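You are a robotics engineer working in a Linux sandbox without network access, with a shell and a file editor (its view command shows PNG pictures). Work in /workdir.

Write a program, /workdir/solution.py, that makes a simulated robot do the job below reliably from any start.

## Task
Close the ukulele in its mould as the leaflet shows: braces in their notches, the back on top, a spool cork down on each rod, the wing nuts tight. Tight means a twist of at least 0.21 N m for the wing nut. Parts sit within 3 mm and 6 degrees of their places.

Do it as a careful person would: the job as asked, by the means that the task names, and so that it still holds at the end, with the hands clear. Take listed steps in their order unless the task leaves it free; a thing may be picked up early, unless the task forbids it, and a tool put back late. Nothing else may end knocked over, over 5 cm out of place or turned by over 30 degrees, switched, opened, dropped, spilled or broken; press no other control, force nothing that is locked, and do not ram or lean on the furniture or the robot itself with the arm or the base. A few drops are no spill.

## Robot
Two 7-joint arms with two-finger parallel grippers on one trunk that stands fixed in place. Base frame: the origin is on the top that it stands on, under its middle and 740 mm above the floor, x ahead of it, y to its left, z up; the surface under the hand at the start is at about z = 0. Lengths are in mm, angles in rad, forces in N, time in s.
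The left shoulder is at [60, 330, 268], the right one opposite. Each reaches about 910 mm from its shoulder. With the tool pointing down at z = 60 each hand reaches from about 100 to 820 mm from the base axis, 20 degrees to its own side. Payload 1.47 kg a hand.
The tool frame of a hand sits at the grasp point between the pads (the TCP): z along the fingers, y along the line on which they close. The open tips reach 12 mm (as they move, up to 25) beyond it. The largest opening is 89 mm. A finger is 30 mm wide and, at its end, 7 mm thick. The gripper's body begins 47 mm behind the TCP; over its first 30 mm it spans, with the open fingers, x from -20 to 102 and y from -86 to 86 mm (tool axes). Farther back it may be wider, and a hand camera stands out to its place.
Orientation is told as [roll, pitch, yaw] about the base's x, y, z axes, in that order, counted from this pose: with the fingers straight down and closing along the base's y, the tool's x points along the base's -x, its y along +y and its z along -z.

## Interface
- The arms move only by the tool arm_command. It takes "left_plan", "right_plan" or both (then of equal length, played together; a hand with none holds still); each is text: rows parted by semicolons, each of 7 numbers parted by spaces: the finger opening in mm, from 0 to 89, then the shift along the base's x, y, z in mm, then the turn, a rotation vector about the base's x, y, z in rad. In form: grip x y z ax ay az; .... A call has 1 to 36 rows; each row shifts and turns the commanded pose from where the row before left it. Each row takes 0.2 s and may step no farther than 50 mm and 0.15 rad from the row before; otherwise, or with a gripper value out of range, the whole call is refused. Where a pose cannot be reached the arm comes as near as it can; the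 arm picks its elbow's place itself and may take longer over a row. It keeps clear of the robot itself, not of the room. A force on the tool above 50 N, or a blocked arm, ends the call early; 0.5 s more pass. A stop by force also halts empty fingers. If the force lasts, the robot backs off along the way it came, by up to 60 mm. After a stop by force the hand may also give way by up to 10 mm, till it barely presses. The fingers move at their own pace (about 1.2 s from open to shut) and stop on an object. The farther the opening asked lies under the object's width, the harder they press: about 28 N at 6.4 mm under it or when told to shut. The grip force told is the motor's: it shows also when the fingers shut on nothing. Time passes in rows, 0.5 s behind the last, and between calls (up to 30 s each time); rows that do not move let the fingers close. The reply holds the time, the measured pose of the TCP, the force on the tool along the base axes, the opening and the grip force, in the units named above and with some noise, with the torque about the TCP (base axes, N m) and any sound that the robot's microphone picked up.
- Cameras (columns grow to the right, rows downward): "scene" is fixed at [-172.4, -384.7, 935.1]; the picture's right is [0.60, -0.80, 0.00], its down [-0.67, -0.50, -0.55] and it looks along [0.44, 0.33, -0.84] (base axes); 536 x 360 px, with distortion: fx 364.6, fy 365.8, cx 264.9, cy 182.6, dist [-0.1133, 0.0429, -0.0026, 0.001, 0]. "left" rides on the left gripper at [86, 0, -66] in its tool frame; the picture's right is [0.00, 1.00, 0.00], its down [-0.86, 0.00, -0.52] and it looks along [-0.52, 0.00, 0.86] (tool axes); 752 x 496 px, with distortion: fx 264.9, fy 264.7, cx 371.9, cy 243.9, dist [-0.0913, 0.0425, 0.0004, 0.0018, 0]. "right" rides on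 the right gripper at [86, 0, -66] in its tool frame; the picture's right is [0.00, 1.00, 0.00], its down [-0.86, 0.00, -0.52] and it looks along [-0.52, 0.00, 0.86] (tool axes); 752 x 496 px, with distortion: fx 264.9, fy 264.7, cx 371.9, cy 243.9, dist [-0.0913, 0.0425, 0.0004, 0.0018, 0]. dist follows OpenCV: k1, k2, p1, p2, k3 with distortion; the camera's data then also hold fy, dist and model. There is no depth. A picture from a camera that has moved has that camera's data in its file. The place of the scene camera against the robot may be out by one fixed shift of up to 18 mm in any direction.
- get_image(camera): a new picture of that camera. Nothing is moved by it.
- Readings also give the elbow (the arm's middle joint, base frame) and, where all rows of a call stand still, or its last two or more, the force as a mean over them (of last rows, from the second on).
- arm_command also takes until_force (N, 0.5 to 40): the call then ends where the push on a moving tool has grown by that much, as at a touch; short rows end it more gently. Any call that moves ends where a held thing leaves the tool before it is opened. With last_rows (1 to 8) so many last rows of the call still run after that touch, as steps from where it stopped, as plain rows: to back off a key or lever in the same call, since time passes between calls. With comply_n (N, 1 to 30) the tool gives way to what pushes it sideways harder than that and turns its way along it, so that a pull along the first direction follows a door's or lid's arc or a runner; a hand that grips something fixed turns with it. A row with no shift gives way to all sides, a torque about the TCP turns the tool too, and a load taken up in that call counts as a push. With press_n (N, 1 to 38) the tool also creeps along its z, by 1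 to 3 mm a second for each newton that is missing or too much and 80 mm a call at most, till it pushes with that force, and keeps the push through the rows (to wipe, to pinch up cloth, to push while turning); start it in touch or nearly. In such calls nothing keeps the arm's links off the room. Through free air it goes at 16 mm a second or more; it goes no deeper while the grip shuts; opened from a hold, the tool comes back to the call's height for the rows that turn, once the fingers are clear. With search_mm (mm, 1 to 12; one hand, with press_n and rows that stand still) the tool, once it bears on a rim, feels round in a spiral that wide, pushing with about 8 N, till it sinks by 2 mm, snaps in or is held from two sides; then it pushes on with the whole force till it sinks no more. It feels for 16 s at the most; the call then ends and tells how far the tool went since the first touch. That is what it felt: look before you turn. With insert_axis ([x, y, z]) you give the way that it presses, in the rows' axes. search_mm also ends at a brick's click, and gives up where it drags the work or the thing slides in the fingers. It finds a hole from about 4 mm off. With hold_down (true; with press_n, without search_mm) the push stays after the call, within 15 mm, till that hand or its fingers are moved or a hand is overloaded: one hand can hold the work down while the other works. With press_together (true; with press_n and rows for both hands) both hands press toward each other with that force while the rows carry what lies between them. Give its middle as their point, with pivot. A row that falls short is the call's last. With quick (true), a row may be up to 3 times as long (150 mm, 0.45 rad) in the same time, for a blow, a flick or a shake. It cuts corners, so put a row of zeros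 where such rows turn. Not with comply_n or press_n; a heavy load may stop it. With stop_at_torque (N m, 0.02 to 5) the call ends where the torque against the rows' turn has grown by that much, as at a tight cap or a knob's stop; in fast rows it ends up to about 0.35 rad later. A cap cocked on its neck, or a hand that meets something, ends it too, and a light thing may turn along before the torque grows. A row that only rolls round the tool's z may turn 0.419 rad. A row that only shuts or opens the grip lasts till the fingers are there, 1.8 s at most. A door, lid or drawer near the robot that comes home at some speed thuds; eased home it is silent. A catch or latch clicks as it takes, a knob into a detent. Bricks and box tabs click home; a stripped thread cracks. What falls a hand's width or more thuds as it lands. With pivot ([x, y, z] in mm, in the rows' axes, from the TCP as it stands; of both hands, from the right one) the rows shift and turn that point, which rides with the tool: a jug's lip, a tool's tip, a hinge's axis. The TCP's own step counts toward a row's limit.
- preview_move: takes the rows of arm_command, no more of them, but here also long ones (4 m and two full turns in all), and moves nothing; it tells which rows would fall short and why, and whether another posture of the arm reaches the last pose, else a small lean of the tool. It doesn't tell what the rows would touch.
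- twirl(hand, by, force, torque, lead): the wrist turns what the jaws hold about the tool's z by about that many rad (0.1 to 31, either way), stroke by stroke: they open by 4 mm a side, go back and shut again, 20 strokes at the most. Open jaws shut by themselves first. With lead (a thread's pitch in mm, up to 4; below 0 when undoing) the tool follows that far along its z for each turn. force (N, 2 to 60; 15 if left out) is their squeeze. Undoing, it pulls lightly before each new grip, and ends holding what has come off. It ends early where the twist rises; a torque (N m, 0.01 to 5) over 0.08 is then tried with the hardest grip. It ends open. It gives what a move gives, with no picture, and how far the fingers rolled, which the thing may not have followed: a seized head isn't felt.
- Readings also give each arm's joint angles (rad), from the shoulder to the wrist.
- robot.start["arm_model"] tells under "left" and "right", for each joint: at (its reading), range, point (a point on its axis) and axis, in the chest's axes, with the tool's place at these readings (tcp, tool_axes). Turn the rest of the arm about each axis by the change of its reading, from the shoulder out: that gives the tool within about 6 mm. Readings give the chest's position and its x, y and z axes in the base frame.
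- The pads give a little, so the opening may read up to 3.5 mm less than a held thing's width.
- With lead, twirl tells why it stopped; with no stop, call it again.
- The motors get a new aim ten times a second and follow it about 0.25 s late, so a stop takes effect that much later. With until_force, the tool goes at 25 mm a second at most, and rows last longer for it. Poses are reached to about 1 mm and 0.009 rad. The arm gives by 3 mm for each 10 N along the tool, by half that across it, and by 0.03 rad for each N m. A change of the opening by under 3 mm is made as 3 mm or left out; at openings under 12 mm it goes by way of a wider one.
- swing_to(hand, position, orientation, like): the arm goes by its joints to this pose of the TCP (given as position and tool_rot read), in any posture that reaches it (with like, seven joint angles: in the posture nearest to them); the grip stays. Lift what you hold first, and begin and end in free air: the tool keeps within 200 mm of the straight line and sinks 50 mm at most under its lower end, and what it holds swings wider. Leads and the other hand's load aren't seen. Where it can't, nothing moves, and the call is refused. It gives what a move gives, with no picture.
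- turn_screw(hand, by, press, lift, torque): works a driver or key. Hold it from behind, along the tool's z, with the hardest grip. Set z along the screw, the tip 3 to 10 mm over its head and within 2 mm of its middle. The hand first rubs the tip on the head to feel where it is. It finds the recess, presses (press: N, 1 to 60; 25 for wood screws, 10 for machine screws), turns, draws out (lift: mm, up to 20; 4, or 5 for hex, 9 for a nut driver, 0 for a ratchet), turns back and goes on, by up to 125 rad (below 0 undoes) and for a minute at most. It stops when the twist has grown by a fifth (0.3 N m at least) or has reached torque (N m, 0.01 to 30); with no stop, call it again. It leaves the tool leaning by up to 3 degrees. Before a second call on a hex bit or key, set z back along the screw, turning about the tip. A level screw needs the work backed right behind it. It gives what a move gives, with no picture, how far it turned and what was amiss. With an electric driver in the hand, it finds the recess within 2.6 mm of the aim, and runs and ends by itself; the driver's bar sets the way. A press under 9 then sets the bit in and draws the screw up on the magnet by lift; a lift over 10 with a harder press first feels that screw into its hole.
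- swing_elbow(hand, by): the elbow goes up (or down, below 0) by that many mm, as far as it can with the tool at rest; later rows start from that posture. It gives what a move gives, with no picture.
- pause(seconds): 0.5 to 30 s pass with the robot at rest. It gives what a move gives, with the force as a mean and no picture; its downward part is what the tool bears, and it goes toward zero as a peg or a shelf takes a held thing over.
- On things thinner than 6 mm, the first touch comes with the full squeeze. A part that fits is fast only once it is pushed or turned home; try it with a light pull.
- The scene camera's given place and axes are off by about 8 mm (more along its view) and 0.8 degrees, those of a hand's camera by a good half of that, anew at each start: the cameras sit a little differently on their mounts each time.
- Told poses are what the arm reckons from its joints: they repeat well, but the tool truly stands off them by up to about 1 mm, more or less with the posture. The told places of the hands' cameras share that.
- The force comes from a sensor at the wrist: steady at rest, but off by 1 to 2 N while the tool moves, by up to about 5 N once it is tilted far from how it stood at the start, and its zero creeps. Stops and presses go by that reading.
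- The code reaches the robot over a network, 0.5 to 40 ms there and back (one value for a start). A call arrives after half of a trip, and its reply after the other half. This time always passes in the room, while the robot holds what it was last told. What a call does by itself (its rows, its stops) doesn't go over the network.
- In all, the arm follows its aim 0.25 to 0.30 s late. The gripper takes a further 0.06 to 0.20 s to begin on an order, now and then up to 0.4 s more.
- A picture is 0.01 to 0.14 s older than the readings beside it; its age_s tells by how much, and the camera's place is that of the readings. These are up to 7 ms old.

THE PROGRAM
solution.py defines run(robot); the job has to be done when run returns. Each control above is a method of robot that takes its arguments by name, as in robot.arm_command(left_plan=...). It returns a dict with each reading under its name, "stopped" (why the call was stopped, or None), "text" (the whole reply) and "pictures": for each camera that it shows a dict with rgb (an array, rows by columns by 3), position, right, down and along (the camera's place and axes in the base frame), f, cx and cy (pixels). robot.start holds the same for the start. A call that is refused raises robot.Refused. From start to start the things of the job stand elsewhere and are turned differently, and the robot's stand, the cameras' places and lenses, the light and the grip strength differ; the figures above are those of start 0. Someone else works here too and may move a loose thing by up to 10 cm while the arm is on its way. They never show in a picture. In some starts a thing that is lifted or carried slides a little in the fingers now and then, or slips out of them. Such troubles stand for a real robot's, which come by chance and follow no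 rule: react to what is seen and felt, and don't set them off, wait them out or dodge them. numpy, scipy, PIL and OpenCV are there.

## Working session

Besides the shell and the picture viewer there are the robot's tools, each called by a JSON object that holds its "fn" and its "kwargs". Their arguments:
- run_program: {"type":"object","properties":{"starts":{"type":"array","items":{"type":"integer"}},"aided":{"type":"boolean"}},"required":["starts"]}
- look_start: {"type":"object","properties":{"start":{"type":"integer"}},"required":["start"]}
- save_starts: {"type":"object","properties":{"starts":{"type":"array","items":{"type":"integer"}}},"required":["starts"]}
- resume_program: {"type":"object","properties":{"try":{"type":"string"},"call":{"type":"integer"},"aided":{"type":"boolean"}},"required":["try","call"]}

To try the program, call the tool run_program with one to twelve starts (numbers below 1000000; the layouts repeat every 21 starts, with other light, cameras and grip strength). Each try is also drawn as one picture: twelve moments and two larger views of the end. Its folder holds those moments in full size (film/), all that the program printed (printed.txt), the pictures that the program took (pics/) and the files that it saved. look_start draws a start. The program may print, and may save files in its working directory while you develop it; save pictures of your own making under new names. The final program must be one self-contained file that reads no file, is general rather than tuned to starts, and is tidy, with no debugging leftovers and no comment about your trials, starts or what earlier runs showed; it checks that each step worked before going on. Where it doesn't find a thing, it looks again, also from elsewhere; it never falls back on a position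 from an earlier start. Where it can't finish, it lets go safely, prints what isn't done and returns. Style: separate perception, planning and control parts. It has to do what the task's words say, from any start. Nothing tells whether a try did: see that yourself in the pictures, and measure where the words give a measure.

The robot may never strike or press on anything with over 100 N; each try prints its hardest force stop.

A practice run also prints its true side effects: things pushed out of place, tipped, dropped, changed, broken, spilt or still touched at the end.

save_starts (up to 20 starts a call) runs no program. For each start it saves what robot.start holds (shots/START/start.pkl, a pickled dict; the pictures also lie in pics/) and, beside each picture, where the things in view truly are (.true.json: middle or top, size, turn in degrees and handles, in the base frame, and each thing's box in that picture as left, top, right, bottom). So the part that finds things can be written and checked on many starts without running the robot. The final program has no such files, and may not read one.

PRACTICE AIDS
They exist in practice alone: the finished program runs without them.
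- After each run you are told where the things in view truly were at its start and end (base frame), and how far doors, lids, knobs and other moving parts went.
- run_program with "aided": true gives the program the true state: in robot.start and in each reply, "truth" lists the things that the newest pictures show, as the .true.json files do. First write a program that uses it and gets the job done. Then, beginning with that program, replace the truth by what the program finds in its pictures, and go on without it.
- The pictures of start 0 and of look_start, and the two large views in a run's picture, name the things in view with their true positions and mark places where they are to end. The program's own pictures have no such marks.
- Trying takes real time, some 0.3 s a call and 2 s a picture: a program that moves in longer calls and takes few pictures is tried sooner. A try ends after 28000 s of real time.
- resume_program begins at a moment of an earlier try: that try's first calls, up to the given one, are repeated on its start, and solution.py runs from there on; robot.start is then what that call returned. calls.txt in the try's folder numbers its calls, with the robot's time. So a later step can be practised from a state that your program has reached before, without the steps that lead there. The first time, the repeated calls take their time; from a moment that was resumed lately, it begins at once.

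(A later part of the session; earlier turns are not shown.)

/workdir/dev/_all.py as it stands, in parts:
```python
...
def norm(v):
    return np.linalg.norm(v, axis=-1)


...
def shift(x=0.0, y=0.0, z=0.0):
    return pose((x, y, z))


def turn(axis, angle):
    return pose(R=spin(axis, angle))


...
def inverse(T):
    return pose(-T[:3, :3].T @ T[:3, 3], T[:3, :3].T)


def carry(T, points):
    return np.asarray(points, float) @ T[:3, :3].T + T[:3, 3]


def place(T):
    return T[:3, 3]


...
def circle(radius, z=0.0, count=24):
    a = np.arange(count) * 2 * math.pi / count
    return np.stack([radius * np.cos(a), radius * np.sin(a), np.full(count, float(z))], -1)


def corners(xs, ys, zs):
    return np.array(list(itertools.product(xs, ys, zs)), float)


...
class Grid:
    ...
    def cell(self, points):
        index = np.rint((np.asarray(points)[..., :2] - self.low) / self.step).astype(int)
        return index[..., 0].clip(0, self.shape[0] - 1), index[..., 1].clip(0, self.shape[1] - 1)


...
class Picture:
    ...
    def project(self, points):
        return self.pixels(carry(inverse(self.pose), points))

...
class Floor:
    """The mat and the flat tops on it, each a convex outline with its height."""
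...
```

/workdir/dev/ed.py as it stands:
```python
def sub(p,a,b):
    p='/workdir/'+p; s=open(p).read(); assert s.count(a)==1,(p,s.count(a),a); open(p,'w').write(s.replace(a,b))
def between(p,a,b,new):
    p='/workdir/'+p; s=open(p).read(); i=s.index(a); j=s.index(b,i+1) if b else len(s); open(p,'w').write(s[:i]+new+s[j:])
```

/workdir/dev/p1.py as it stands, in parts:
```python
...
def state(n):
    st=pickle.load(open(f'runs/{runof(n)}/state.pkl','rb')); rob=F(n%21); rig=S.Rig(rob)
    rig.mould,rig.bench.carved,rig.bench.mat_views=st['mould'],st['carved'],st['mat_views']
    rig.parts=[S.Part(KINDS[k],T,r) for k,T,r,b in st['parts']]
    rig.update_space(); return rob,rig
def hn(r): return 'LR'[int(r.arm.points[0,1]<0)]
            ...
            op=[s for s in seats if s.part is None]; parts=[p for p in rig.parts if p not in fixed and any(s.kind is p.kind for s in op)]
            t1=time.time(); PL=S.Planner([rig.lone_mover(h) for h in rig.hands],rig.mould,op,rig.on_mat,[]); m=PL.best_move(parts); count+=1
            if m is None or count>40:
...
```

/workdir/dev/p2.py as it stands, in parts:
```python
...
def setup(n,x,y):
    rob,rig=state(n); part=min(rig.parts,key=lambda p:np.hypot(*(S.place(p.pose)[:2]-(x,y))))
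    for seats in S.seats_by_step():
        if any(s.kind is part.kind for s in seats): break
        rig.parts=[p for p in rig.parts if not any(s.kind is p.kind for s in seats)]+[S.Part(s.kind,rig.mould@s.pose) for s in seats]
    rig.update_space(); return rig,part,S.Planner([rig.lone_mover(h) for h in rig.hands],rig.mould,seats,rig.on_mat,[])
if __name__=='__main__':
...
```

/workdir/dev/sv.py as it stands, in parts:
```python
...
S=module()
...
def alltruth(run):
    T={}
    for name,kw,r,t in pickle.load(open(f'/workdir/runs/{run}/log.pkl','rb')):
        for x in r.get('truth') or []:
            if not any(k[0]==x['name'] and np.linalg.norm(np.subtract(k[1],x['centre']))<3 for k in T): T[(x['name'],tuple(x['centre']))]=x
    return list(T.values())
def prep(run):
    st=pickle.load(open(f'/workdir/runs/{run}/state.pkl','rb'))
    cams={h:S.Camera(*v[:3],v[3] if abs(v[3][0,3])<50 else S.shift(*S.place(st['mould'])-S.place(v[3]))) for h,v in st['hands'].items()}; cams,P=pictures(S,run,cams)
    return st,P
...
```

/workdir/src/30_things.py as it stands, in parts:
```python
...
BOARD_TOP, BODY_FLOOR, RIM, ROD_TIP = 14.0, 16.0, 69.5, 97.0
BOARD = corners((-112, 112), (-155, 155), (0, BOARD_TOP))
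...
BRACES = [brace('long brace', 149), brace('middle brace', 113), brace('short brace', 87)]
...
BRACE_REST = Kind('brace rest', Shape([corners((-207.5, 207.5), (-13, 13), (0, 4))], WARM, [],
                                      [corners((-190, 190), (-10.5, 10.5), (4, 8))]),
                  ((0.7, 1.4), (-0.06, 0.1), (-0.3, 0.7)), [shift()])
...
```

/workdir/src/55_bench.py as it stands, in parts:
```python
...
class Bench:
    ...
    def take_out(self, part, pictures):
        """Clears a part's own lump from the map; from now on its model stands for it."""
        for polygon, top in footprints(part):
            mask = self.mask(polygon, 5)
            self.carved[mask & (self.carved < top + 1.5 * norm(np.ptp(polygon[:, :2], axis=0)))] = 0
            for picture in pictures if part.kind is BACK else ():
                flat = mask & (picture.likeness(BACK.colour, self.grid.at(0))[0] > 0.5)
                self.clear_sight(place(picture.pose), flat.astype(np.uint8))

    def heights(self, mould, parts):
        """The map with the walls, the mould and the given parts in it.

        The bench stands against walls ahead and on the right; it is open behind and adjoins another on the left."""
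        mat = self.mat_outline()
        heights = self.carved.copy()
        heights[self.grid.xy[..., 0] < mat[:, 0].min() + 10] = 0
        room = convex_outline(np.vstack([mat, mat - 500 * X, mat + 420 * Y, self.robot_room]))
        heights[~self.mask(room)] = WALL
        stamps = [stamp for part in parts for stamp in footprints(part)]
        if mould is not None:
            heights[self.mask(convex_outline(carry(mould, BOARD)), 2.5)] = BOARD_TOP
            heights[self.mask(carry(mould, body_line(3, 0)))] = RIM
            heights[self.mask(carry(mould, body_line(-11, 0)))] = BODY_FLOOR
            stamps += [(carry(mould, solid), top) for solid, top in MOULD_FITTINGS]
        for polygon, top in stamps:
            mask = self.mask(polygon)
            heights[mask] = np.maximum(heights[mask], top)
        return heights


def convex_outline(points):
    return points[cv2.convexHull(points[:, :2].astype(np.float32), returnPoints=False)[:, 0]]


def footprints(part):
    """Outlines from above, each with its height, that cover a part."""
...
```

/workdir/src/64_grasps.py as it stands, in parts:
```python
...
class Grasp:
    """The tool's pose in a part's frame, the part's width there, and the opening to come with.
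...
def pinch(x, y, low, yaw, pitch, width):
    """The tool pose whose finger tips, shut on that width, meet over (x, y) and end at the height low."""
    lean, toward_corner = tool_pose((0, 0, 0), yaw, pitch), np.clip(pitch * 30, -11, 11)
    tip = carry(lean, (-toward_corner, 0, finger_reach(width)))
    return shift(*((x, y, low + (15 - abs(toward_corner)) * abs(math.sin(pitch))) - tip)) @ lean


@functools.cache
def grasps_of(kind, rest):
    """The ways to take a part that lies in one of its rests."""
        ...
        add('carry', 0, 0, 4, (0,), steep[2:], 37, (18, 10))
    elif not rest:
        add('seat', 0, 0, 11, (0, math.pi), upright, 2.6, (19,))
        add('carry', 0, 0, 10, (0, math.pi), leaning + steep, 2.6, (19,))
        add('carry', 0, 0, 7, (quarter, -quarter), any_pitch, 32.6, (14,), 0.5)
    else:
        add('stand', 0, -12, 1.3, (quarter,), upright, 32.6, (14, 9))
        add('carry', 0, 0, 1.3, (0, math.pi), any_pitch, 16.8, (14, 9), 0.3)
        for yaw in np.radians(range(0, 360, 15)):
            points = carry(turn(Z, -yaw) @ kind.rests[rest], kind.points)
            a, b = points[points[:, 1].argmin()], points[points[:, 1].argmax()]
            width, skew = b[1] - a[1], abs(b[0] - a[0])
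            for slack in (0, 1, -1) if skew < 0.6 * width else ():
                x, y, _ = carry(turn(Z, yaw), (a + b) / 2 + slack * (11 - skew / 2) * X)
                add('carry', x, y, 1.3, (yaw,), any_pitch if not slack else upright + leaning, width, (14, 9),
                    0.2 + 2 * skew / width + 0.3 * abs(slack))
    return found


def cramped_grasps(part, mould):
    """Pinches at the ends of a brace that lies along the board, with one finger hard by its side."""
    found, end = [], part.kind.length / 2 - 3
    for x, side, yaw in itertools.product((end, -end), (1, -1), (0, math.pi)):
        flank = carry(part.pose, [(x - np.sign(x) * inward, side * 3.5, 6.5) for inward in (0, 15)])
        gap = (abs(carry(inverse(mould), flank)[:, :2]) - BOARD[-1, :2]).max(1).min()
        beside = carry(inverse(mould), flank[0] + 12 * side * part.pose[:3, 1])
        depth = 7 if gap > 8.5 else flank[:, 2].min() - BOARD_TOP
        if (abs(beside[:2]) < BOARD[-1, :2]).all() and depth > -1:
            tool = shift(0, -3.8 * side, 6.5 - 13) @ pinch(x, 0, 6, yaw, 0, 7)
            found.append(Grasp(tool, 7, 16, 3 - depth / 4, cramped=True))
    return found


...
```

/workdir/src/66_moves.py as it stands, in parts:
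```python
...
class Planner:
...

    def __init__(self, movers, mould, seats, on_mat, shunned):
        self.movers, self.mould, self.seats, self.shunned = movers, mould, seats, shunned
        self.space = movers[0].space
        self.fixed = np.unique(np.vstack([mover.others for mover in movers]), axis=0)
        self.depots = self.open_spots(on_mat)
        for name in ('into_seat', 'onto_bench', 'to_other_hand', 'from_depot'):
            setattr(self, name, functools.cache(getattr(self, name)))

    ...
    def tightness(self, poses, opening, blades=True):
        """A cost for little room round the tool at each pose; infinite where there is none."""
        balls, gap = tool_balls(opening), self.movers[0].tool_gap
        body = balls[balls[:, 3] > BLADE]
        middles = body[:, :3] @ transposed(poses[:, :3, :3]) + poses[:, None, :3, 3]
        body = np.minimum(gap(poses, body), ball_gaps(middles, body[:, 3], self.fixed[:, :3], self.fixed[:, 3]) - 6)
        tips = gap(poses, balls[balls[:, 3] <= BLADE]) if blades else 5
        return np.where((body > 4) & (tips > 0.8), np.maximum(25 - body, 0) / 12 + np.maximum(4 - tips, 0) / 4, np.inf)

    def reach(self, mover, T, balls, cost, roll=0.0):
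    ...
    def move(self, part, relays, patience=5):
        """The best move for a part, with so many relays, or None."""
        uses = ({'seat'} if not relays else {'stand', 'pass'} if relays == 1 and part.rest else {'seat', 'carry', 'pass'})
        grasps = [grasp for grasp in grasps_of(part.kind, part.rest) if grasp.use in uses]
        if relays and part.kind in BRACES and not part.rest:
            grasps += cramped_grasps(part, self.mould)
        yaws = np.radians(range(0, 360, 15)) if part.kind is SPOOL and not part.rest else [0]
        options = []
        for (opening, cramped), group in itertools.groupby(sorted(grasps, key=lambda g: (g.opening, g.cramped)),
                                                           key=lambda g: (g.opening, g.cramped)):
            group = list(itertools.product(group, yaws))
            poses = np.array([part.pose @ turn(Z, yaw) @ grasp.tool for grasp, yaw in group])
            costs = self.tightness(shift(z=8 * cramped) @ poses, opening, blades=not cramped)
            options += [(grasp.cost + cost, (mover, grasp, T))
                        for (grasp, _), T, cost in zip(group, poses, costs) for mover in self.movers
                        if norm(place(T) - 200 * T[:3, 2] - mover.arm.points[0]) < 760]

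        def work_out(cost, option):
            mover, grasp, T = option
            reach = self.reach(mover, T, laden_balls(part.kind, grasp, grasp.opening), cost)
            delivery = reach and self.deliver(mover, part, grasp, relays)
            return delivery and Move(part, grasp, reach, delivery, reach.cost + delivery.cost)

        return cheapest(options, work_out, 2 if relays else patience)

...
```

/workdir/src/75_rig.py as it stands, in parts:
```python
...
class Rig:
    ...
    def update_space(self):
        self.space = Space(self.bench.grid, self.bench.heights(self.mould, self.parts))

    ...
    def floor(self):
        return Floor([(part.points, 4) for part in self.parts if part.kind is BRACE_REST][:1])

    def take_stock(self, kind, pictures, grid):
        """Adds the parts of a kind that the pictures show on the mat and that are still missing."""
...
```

View /workdir/v/a.png

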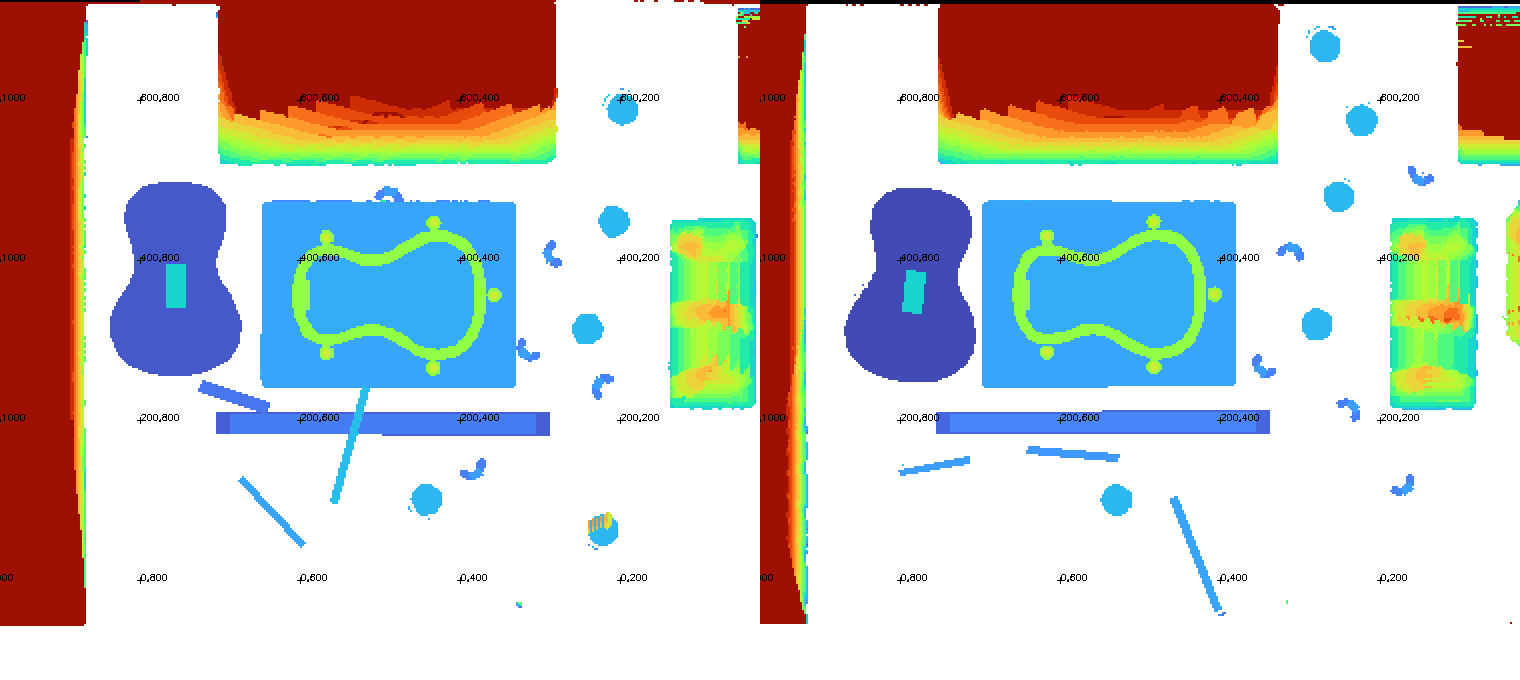

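```bash
cd /workdir; python3 - <<'EOF'
import sys; sys.path.insert(0,'dev')
from ed import *
p='src/55_bench.py'
sub(p,'''        for polygon, top in footprints(part):
            mask = self.mask(polygon, 5)
            self.carved[mask & (self.carved < top + 1.5 * norm(np.ptp(polygon[:, :2], axis=0)))] = 0
''','''        for polygon, _ in footprints(part):
            mask = self.mask(polygon, 5)
            self.carved[mask] = 0
''')
sub(p,'''        heights = self.carved.copy()
''','''        heights = self.carved.copy()
        if mould is not None:
            heights[self.mask(convex_outline(carry(mould, BOARD)), 5)] = 0
        heights = cv2.morphologyEx(heights, cv2.MORPH_OPEN, np.ones((3, 3), np.uint8))
''')
sub(p,"heights[self.mask(convex_outline(carry(mould, BOARD)), 2.5)] = BOARD_TOP","heights[self.mask(convex_outline(carry(mould, BOARD * (0.99, 0.993, 1))))] = BOARD_TOP")
p='src/66_moves.py'
sub(p,'''        return np.where((body > 4) & (tips > 0.8), np.maximum(25 - body, 0) / 12 + np.maximum(4 - tips, 0) / 4, np.inf)
''','''        cost = np.interp(body, (-2, 6, 25), (5, 1.5, 0)) + np.interp(tips, (0.3, 1.5, 4), (2, 0.7, 0))
        return np.where((body > -2) & (tips > 0.3), cost, np.inf)
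''')
sub(p,"def __init__(self, movers, mould, seats, on_mat, shunned):\n        self.movers, self.mould, self.seats, self.shunned = movers, mould, seats, shunned",
 "def __init__(self, movers, mould, floor, seats, on_mat, shunned):\n        self.movers, self.mould, self.floor, self.seats, self.shunned = movers, mould, floor, seats, shunned")
sub(p,'''        if relays and part.kind in BRACES and not part.rest:
            grasps += cramped_grasps(part, self.mould)
''','''        if relays and part.kind in BRACES:
            grasps += cramped_grasps(part, self.floor)
''')
p='src/64_grasps.py'
sub(p,"for yaw in np.radians(range(0, 360, 15)):","for yaw in np.radians(range(0, 360, 10)):")
sub(p,"for slack in (0, 1, -1) if skew < 0.6 * width else ():","for slack in (0, 1, -1) if skew < 0.65 * width else ():")
sub(p,"slack * (11 - skew / 2) * X","slack * (12.5 - skew / 2) * X")
between(p,'def cramped_grasps','@functools.cache\ndef receiving','''def cramped_grasps(part, floor):
    """Pinches of a brace that lies along a low edge: one finger goes down hard by its side, as far as it can."""
    width, height = (13, 7) if part.rest else (7, 13)
    end, found, gap = part.kind.length / 2, [], 0.8
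    for x, side in itertools.product((end - 3, 3 - end), (1, -1)):
        soles = [corners((x - 15, x + 15), side * np.array(span), (0,))
                 for span in ((width / 2 + gap, width / 2 + gap + 7), (-width / 2 - 15, -width / 2 - 8))]
        soles = [carry(part.spot, sole[abs(sole[:, 0]) < end]) for sole in soles]
        top = carry(part.spot, (x, 0, height))[2]
        depth = min(top - floor.height(np.vstack(soles)).max(), height - 1.5, 7)
        if depth > -1 and floor.height(carry(part.spot, [(x, side * (width / 2 + d), 0) for d in range(4, 16)])).any():
            for yaw, pitch, lean in itertools.product((0, math.pi), (0, 0.3, -0.3, 0.55, -0.5), (0, 0.15, 0.3)):
                edge = shift(0, side * (width / 2 + gap), height - max(depth, 3))
                tool = edge @ turn(X, side * lean) @ shift(0, -side * (width + 9) / 2) @ pinch(x, 0, 0, yaw, pitch, width)
                cost = 3.5 - depth / 3 + (2.5 + max(0, 6 - depth)) * abs(pitch) + 3 * lean
                found.append(Grasp(inverse(part.kind.rests[part.rest]) @ tool, width, width + 9, cost,
                                   'pass' if part.rest else 'carry', cramped=True))
    return found


''')
sub('src/75_rig.py','''        return Floor([(part.points, 4) for part in self.parts if part.kind is BRACE_REST][:1])
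''','''        return Floor([(part.points, 4) for part in self.parts if part.kind is BRACE_REST]
                     + [(carry(self.mould, BOARD), BOARD_TOP)])
''')
sub('dev/p1.py','rig.mould,op,','rig.mould,rig.floor,op,')
sub('dev/p2.py','rig.mould,seats,','rig.mould,rig.floor,seats,')
sub('dev/p1.py','''    rig.update_space(); return rob,rig''','''    for p in rig.parts: rig.bench.take_out(p,[])
    rig.update_space(); return rob,rig''')
EOF
export OMP_NUM_THREADS=1 OPENBLAS_NUM_THREADS=1; python3 dev/p2.py 39 472 -84 35 64 223 35 491 488;  (python3 dev/p1.py 4.5 22 23 24 25 26 27 28 29 30 31 > /tmp/a.txt 2>&1 &); sleep 2; timeout 550 python3 dev/p1.py 4.5 32 33 34 35 36 37 38 39 40 41 42; cat /tmp/a.txt
```

```text
39 472 -84 options 1186 free 0
  body 1.2 tips -4.5 pitch 46 yaw -128 op 37
  body 0.3 tips -4.5 pitch 32 yaw -118 op 40
  body 2.2 tips -4.5 pitch 32 yaw -118 op 35
  body 6.3 tips -4.5 pitch 46 yaw -118 op 40
  body 7.7 tips -4.5 pitch 46 yaw -118 op 35
35 64 223 options 384 free 88
  rank 0 R cost 3.3 pitch -17 yaw 94 [ 0.65  0.42  0.93  2.13 -0.61  0.52 -2.8 ]
  rank 1 R cost 3.9 pitch -29 yaw 64 [ 0.75  0.34  0.86  2.2  -1.14  0.49 -1.76]
  rank 1 L cost 4.8 pitch -29 yaw 64 [ 2.2  -0.84 -0.44  2.96 -0.34  1.5   0.08]
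35 491 488 options 1186 free 0
  body 0.2 tips -4.0 pitch 9 yaw 29 op 42
  body -0.8 tips -3.7 pitch 9 yaw 19 op 45
  body -0.8 tips -4.3 pitch 9 yaw 19 op 40
  body 0.2 tips -4.5 pitch 9 yaw 29 op 37
  body -0.3 tips -4.5 pitch -0 yaw 19 op 45
32 moves 20 relays 1 swings 87 time 26
33 moves 24 relays 5 swings 88 time 23
34 moves 22 relays 3 swings 81 time 21
35 short brace [229. 684.] r1 L cost 11.4 (2.5,2.4) pitch -9 op 22 hov 90/0 q5 -0.0/1.0 -> PASS short brace [220.   0.] r0 R cost 6.5 (1.9,1.6) pitch 0 op 30 hov 56/90 q5 -2.2/0.1 -> RELAY [127.  50.] t 1
35 wing nut [281. 324.] r1 L cost 13.7 (4.6,1.0) pitch -0 op 42 hov 90/90 q5 -0.4/-0.1 -> RELAY [ 84. 695.] t 1
35 wing nut [130. 379.] r1 L cost 14.4 (6.0,0.9) pitch -17 op 46 hov 90/90 q5 2.6/-0.0 -> RELAY [ 63. 642.] t 1
35 NO MOVE [('wing nut', array([491., 488.]), 1)] 0
35 moves 21 relays 2 swings 82 time 20
36 wing nut [ 236. -312.] r1 L cost 11.2 (6.0,2.7) pitch -0 op 42 hov 90/90 q5 -0.0/0.4 -> up [309. 221.] t 1
36 wing nut [ 618. -260.] r1 R cost 18.2 (8.4,1.2) pitch -17 op 42 hov 300/90 q5 0.3/-0.2 -> RELAY [ 501. -329.] t 1
36 moves 22 relays 3 swings 105 time 35
37 short brace [173. 324.] r0 R cost 6.5 (2.4,1.1) pitch 4 op 16 hov 90/90 q5 -0.0/0.0 -> cramped [ 297. -101.] t 1
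37 NO MOVE [('wing nut', array([487.,  51.]), 1)] 0
37 moves 21 relays 3 swings 84 time 25
38 long brace [ 33. 431.] r0 L cost 9.2 (5.1,0.9) pitch 8 op 24 hov 90/90 q5 2.6/0.1 -> RELAY [ 68. 699.] t 0
38 moves 22 relays 3 swings 89 time 30
39 long brace [237.  61.] r0 L cost 12.4 (6.7,3.6) pitch 31 op 16 hov 130/90 q5 -0.2/-0.3 -> cramped [129. -29.] t 1
39 NO MOVE [('wing nut', array([472., -84.]), 1)] 0
39 moves 19 relays 1 swings 77 time 24
40 middle brace [169. 108.] r1 R cost 11.5 (2.7,2.8) pitch -0 op 22 hov 90/0 q5 0.1/-1.6 -> PASS middle brace [300.   0.] r0 L cost 6.0 (1.3,1.2) pitch 0 op 30 hov 56/90 q5 1.0/-0.0 -> RELAY [448. 389.] t 1
40 moves 21 relays 1 swings 74 time 21
41 NO MOVE [('short brace', array([128., 245.]), 0)] 2
41 NO MOVE [('wing nut', array([474.,   3.]), 1)] 0
41 moves 18 relays 0 swings 61 time 17
42 moves 22 relays 3 swings 92 time 30
22 long brace [240.  25.] r0 L cost 14.4 (8.4,1.7) pitch -16 op 16 hov 130/90 q5 -0.2/0.7 -> cramped [109. -69.] t 1
22 wing nut [ 406. -236.] r1 R cost 10.3 (4.9,3.3) pitch -0 op 47 hov 90/90 q5 -0.0/-1.7 -> up [359. 311.] t 1
22 moves 23 relays 4 swings 97 time 30
23 NO MOVE [('wing nut', array([477., -40.]), 1)] 0
23 moves 19 relays 3 swings 58 time 15
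24 wing nut [ 508. -218.] r1 R cost 10.2 (5.0,3.3) pitch 0 op 47 hov 180/90 q5 0.0/-1.8 -> up [407. 310.] t 1
24 moves 22 relays 3 swings 82 time 23
25 moves 22 relays 3 swings 84 time 22
26 middle brace [309. 162.] r0 L cost 6.1 (5.9,0.2) pitch -8 op 16 hov 90/90 q5 0.0/-0.0 -> seat t 0
26 NO MOVE [('wing nut', array([480., 262.]), 1)] 0
26 moves 20 relays 2 swings 68 time 21
27 wing nut [ 539. -236.] r1 R cost 10.9 (5.3,3.3) pitch -0 op 42 hov 180/90 q5 0.0/-1.8 -> up [407. 310.] t 1
27 wing nut [ 177. -328.] r1 L cost 14.6 (5.3,0.6) pitch -9 op 42 hov 90/90 q5 0.1/-0.1 -> RELAY [407. 301.] t 1
27 NO MOVE [('wing nut', array([494., 112.]), 1)] 0
27 moves 20 relays 2 swings 83 time 29
28 middle brace [199. 162.] r0 R cost 7.3 (1.6,1.4) pitch -0 op 16 hov 90/90 q5 -0.0/0.0 -> cramped [137.  61.] t 1
28 short brace [424. 213.] r0 R cost 7.9 (3.2,1.7) pitch 0 op 16 hov 90/90 q5 -0.1/0.4 -> cramped [127.  81.] t 1
28 wing nut [492.  52.] r1 L cost 14.5 (5.1,0.7) pitch 0 op 26 hov 90/90 q5 0.0/-0.0 -> RELAY [403. 318.] t 1
28 moves 24 relays 5 swings 92 time 27
29 spool [ 177. -310.] r0 L cost 5.5 (4.8,0.6) pitch -9 op 55 hov 90/90 q5 0.1/-0.0 -> seat t 1
29 moves 23 relays 4 swings 84 time 29
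30 NO MOVE [('long brace', array([  51., -201.]), 0)] 2
30 moves 20 relays 1 swings 75 time 24
31 spool [ 680. -132.] r0 R cost 6.5 (5.4,1.1) pitch -29 op 55 hov 300/90 q5 0.3/0.6 -> seat t 0
31 wing nut [331. -37.] r1 L cost 14.0 (4.6,1.2) pitch 46 op 42 hov 130/90 q5 -0.5/-0.5 -> RELAY [358. 401.] t 1
31 moves 21 relays 2 swings 75 time 27
```

```bash
cd /workdir; cat > /tmp/t.py <<'EOF'
import sys; sys.path.insert(0,'dev')
from p1 import *
print([t for t in alltruth('013_start39') if 'leaflet' in t['name']])
rob,rig=state(39); H=rig.bench.heights(rig.mould,rig.parts); g=rig.bench.grid
for y in(-120,-80,0,100,200): print(y,[(x,int(H[g.cell((x,y))])) for x in range(515,640,10)])
st,P=prep('013_start39')
Q=[p for p in P if S.place(p.pose)[0]>500]; print([S.place(p.pose).round() for p in Q])
out=[]
for p in Q[1:5]:
    im=p.rgb[...,::-1].copy()
    for x,z in((520,0),(590,265),(617,265),(650,265),(714,0)):
        px=p.project(np.array([(x,y,z) for y in np.linspace(-170,250,22)],float))
        for a in px: cv2.circle(im,tuple(a.astype(int).tolist()),1,{520:(0,0,255),590:(0,255,0),617:(255,0,0),650:(255,0,255),714:(0,255,255)}[x],-1)
    out.append(im)
cv2.imwrite('v/a.png',np.vstack([np.hstack(out[:2]),np.hstack(out[2:])]))
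EOF
python3 /tmp/t.py
```

```text
[{'name': 'ukulele leaflet', 'centre': [617.0, 40.0, 133.0], 'size': [420.0, 193.0, 265.0], 'yaw': -90.0, 'tilt': 0, 'foot_top_z': [0.0, 265.0]}, {'name': 'amplifier leaflet', 'centre': [617.0, -610.0, 133.0], 'size': [420.0, 193.0, 265.0], 'yaw': -90.0, 'tilt': 0, 'foot_top_z': [0.0, 265.0]}, {'name': 'care kit leaflet', 'centre': [622.0, 680.0, 133.0], 'size': [420.0, 193.0, 265.0], 'yaw': -90.0, 'tilt': 0, 'foot_top_z': [0.0, 265.0]}]
-120 [(515, 0), (525, 38), (535, 73), (545, 98), (555, 132), (565, 132), (575, 155), (585, 180), (595, 275), (605, 275), (615, 275), (625, 275), (635, 275)]
-80 [(515, 0), (525, 38), (535, 73), (545, 98), (555, 132), (565, 155), (575, 180), (585, 180), (595, 205), (605, 275), (615, 275), (625, 275), (635, 275)]
0 [(515, 0), (525, 38), (535, 73), (545, 98), (555, 132), (565, 155), (575, 205), (585, 235), (595, 275), (605, 275), (615, 275), (625, 275), (635, 275)]
100 [(515, 0), (525, 38), (535, 73), (545, 98), (555, 132), (565, 155), (575, 180), (585, 205), (595, 205), (605, 275), (615, 275), (625, 275), (635, 275)]
200 [(515, 0), (525, 38), (535, 62), (545, 84), (555, 98), (565, 114), (575, 132), (585, 155), (595, 275), (605, 275), (615, 275), (625, 275), (635, 275)]
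[array([ 548., -380.,  438.]), array([ 547., -168.,  437.]), array([ 657., -149.,  418.]), array([622., 210., 409.])]Traceback (most recent call last):
  File "/tmp/t.py", line 15, in <module>
    cv2.imwrite('v/a.png',np.vstack([np.hstack(out[:2]),np.hstack(out[2:])]))
                          ~~~~~~~~~^^^^^^^^^^^^^^^^^^^^^^^^^^^^^^^^^^^^^^^^^
    return _nx.concatenate(arrs, 0, dtype=dtype, casting=casting)
           ~~~~~~~~~~~~~~~^^^^^^^^^^^^^^^^^^^^^^^^^^^^^^^^^^^^^^^
ValueError: all the input array dimensions except for the concatenation axis must match exactly, but along dimension 1, the array at index 0 has size 1504 and the array at index 1 has size 752
```

View /workdir/v/a.png

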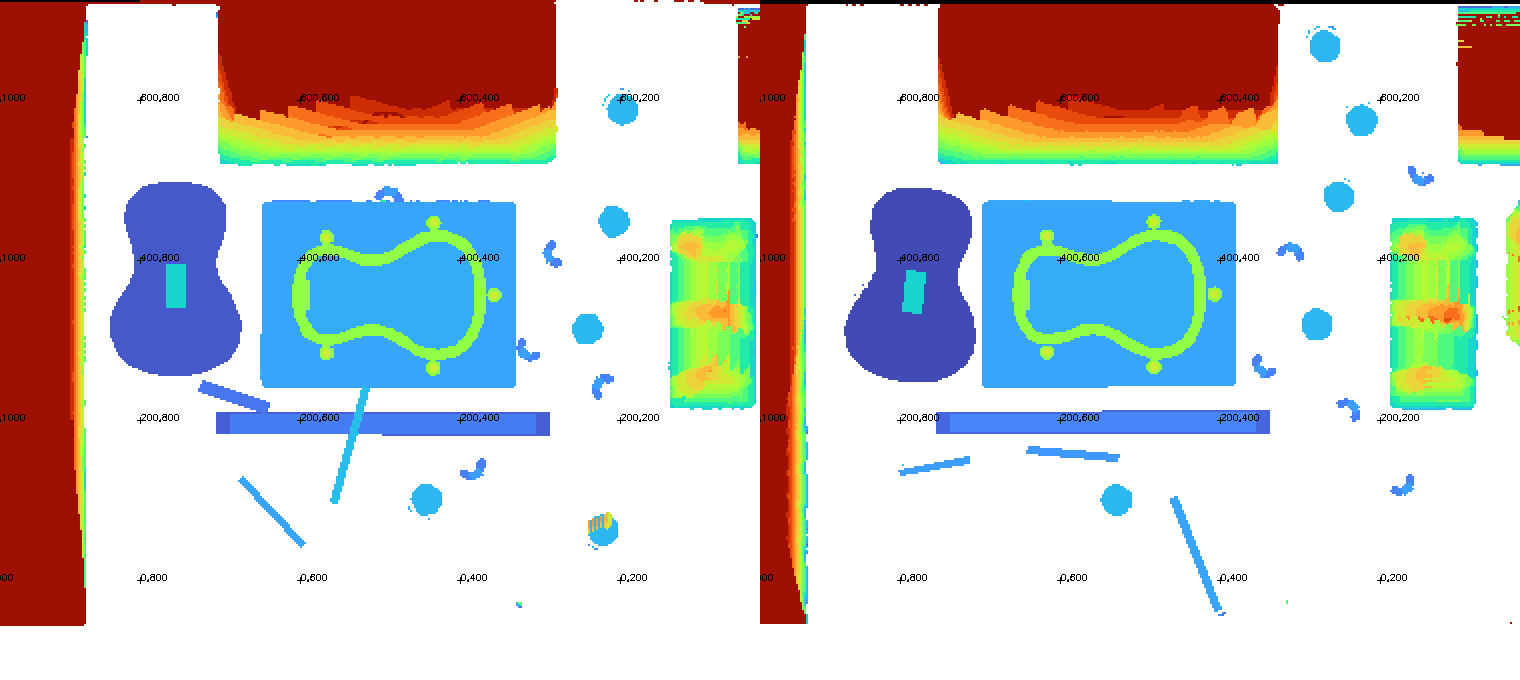

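```bash
cd /workdir; sed -i 's/for p in Q\[1:5\]/for p in Q[:4]/; /^print(\[t for/d; /^for y in/d' /tmp/t.py; python3 /tmp/t.py
```

```text
[array([ 548., -380.,  438.]), array([ 547., -168.,  437.]), array([ 657., -149.,  418.]), array([622., 210., 409.])]
```

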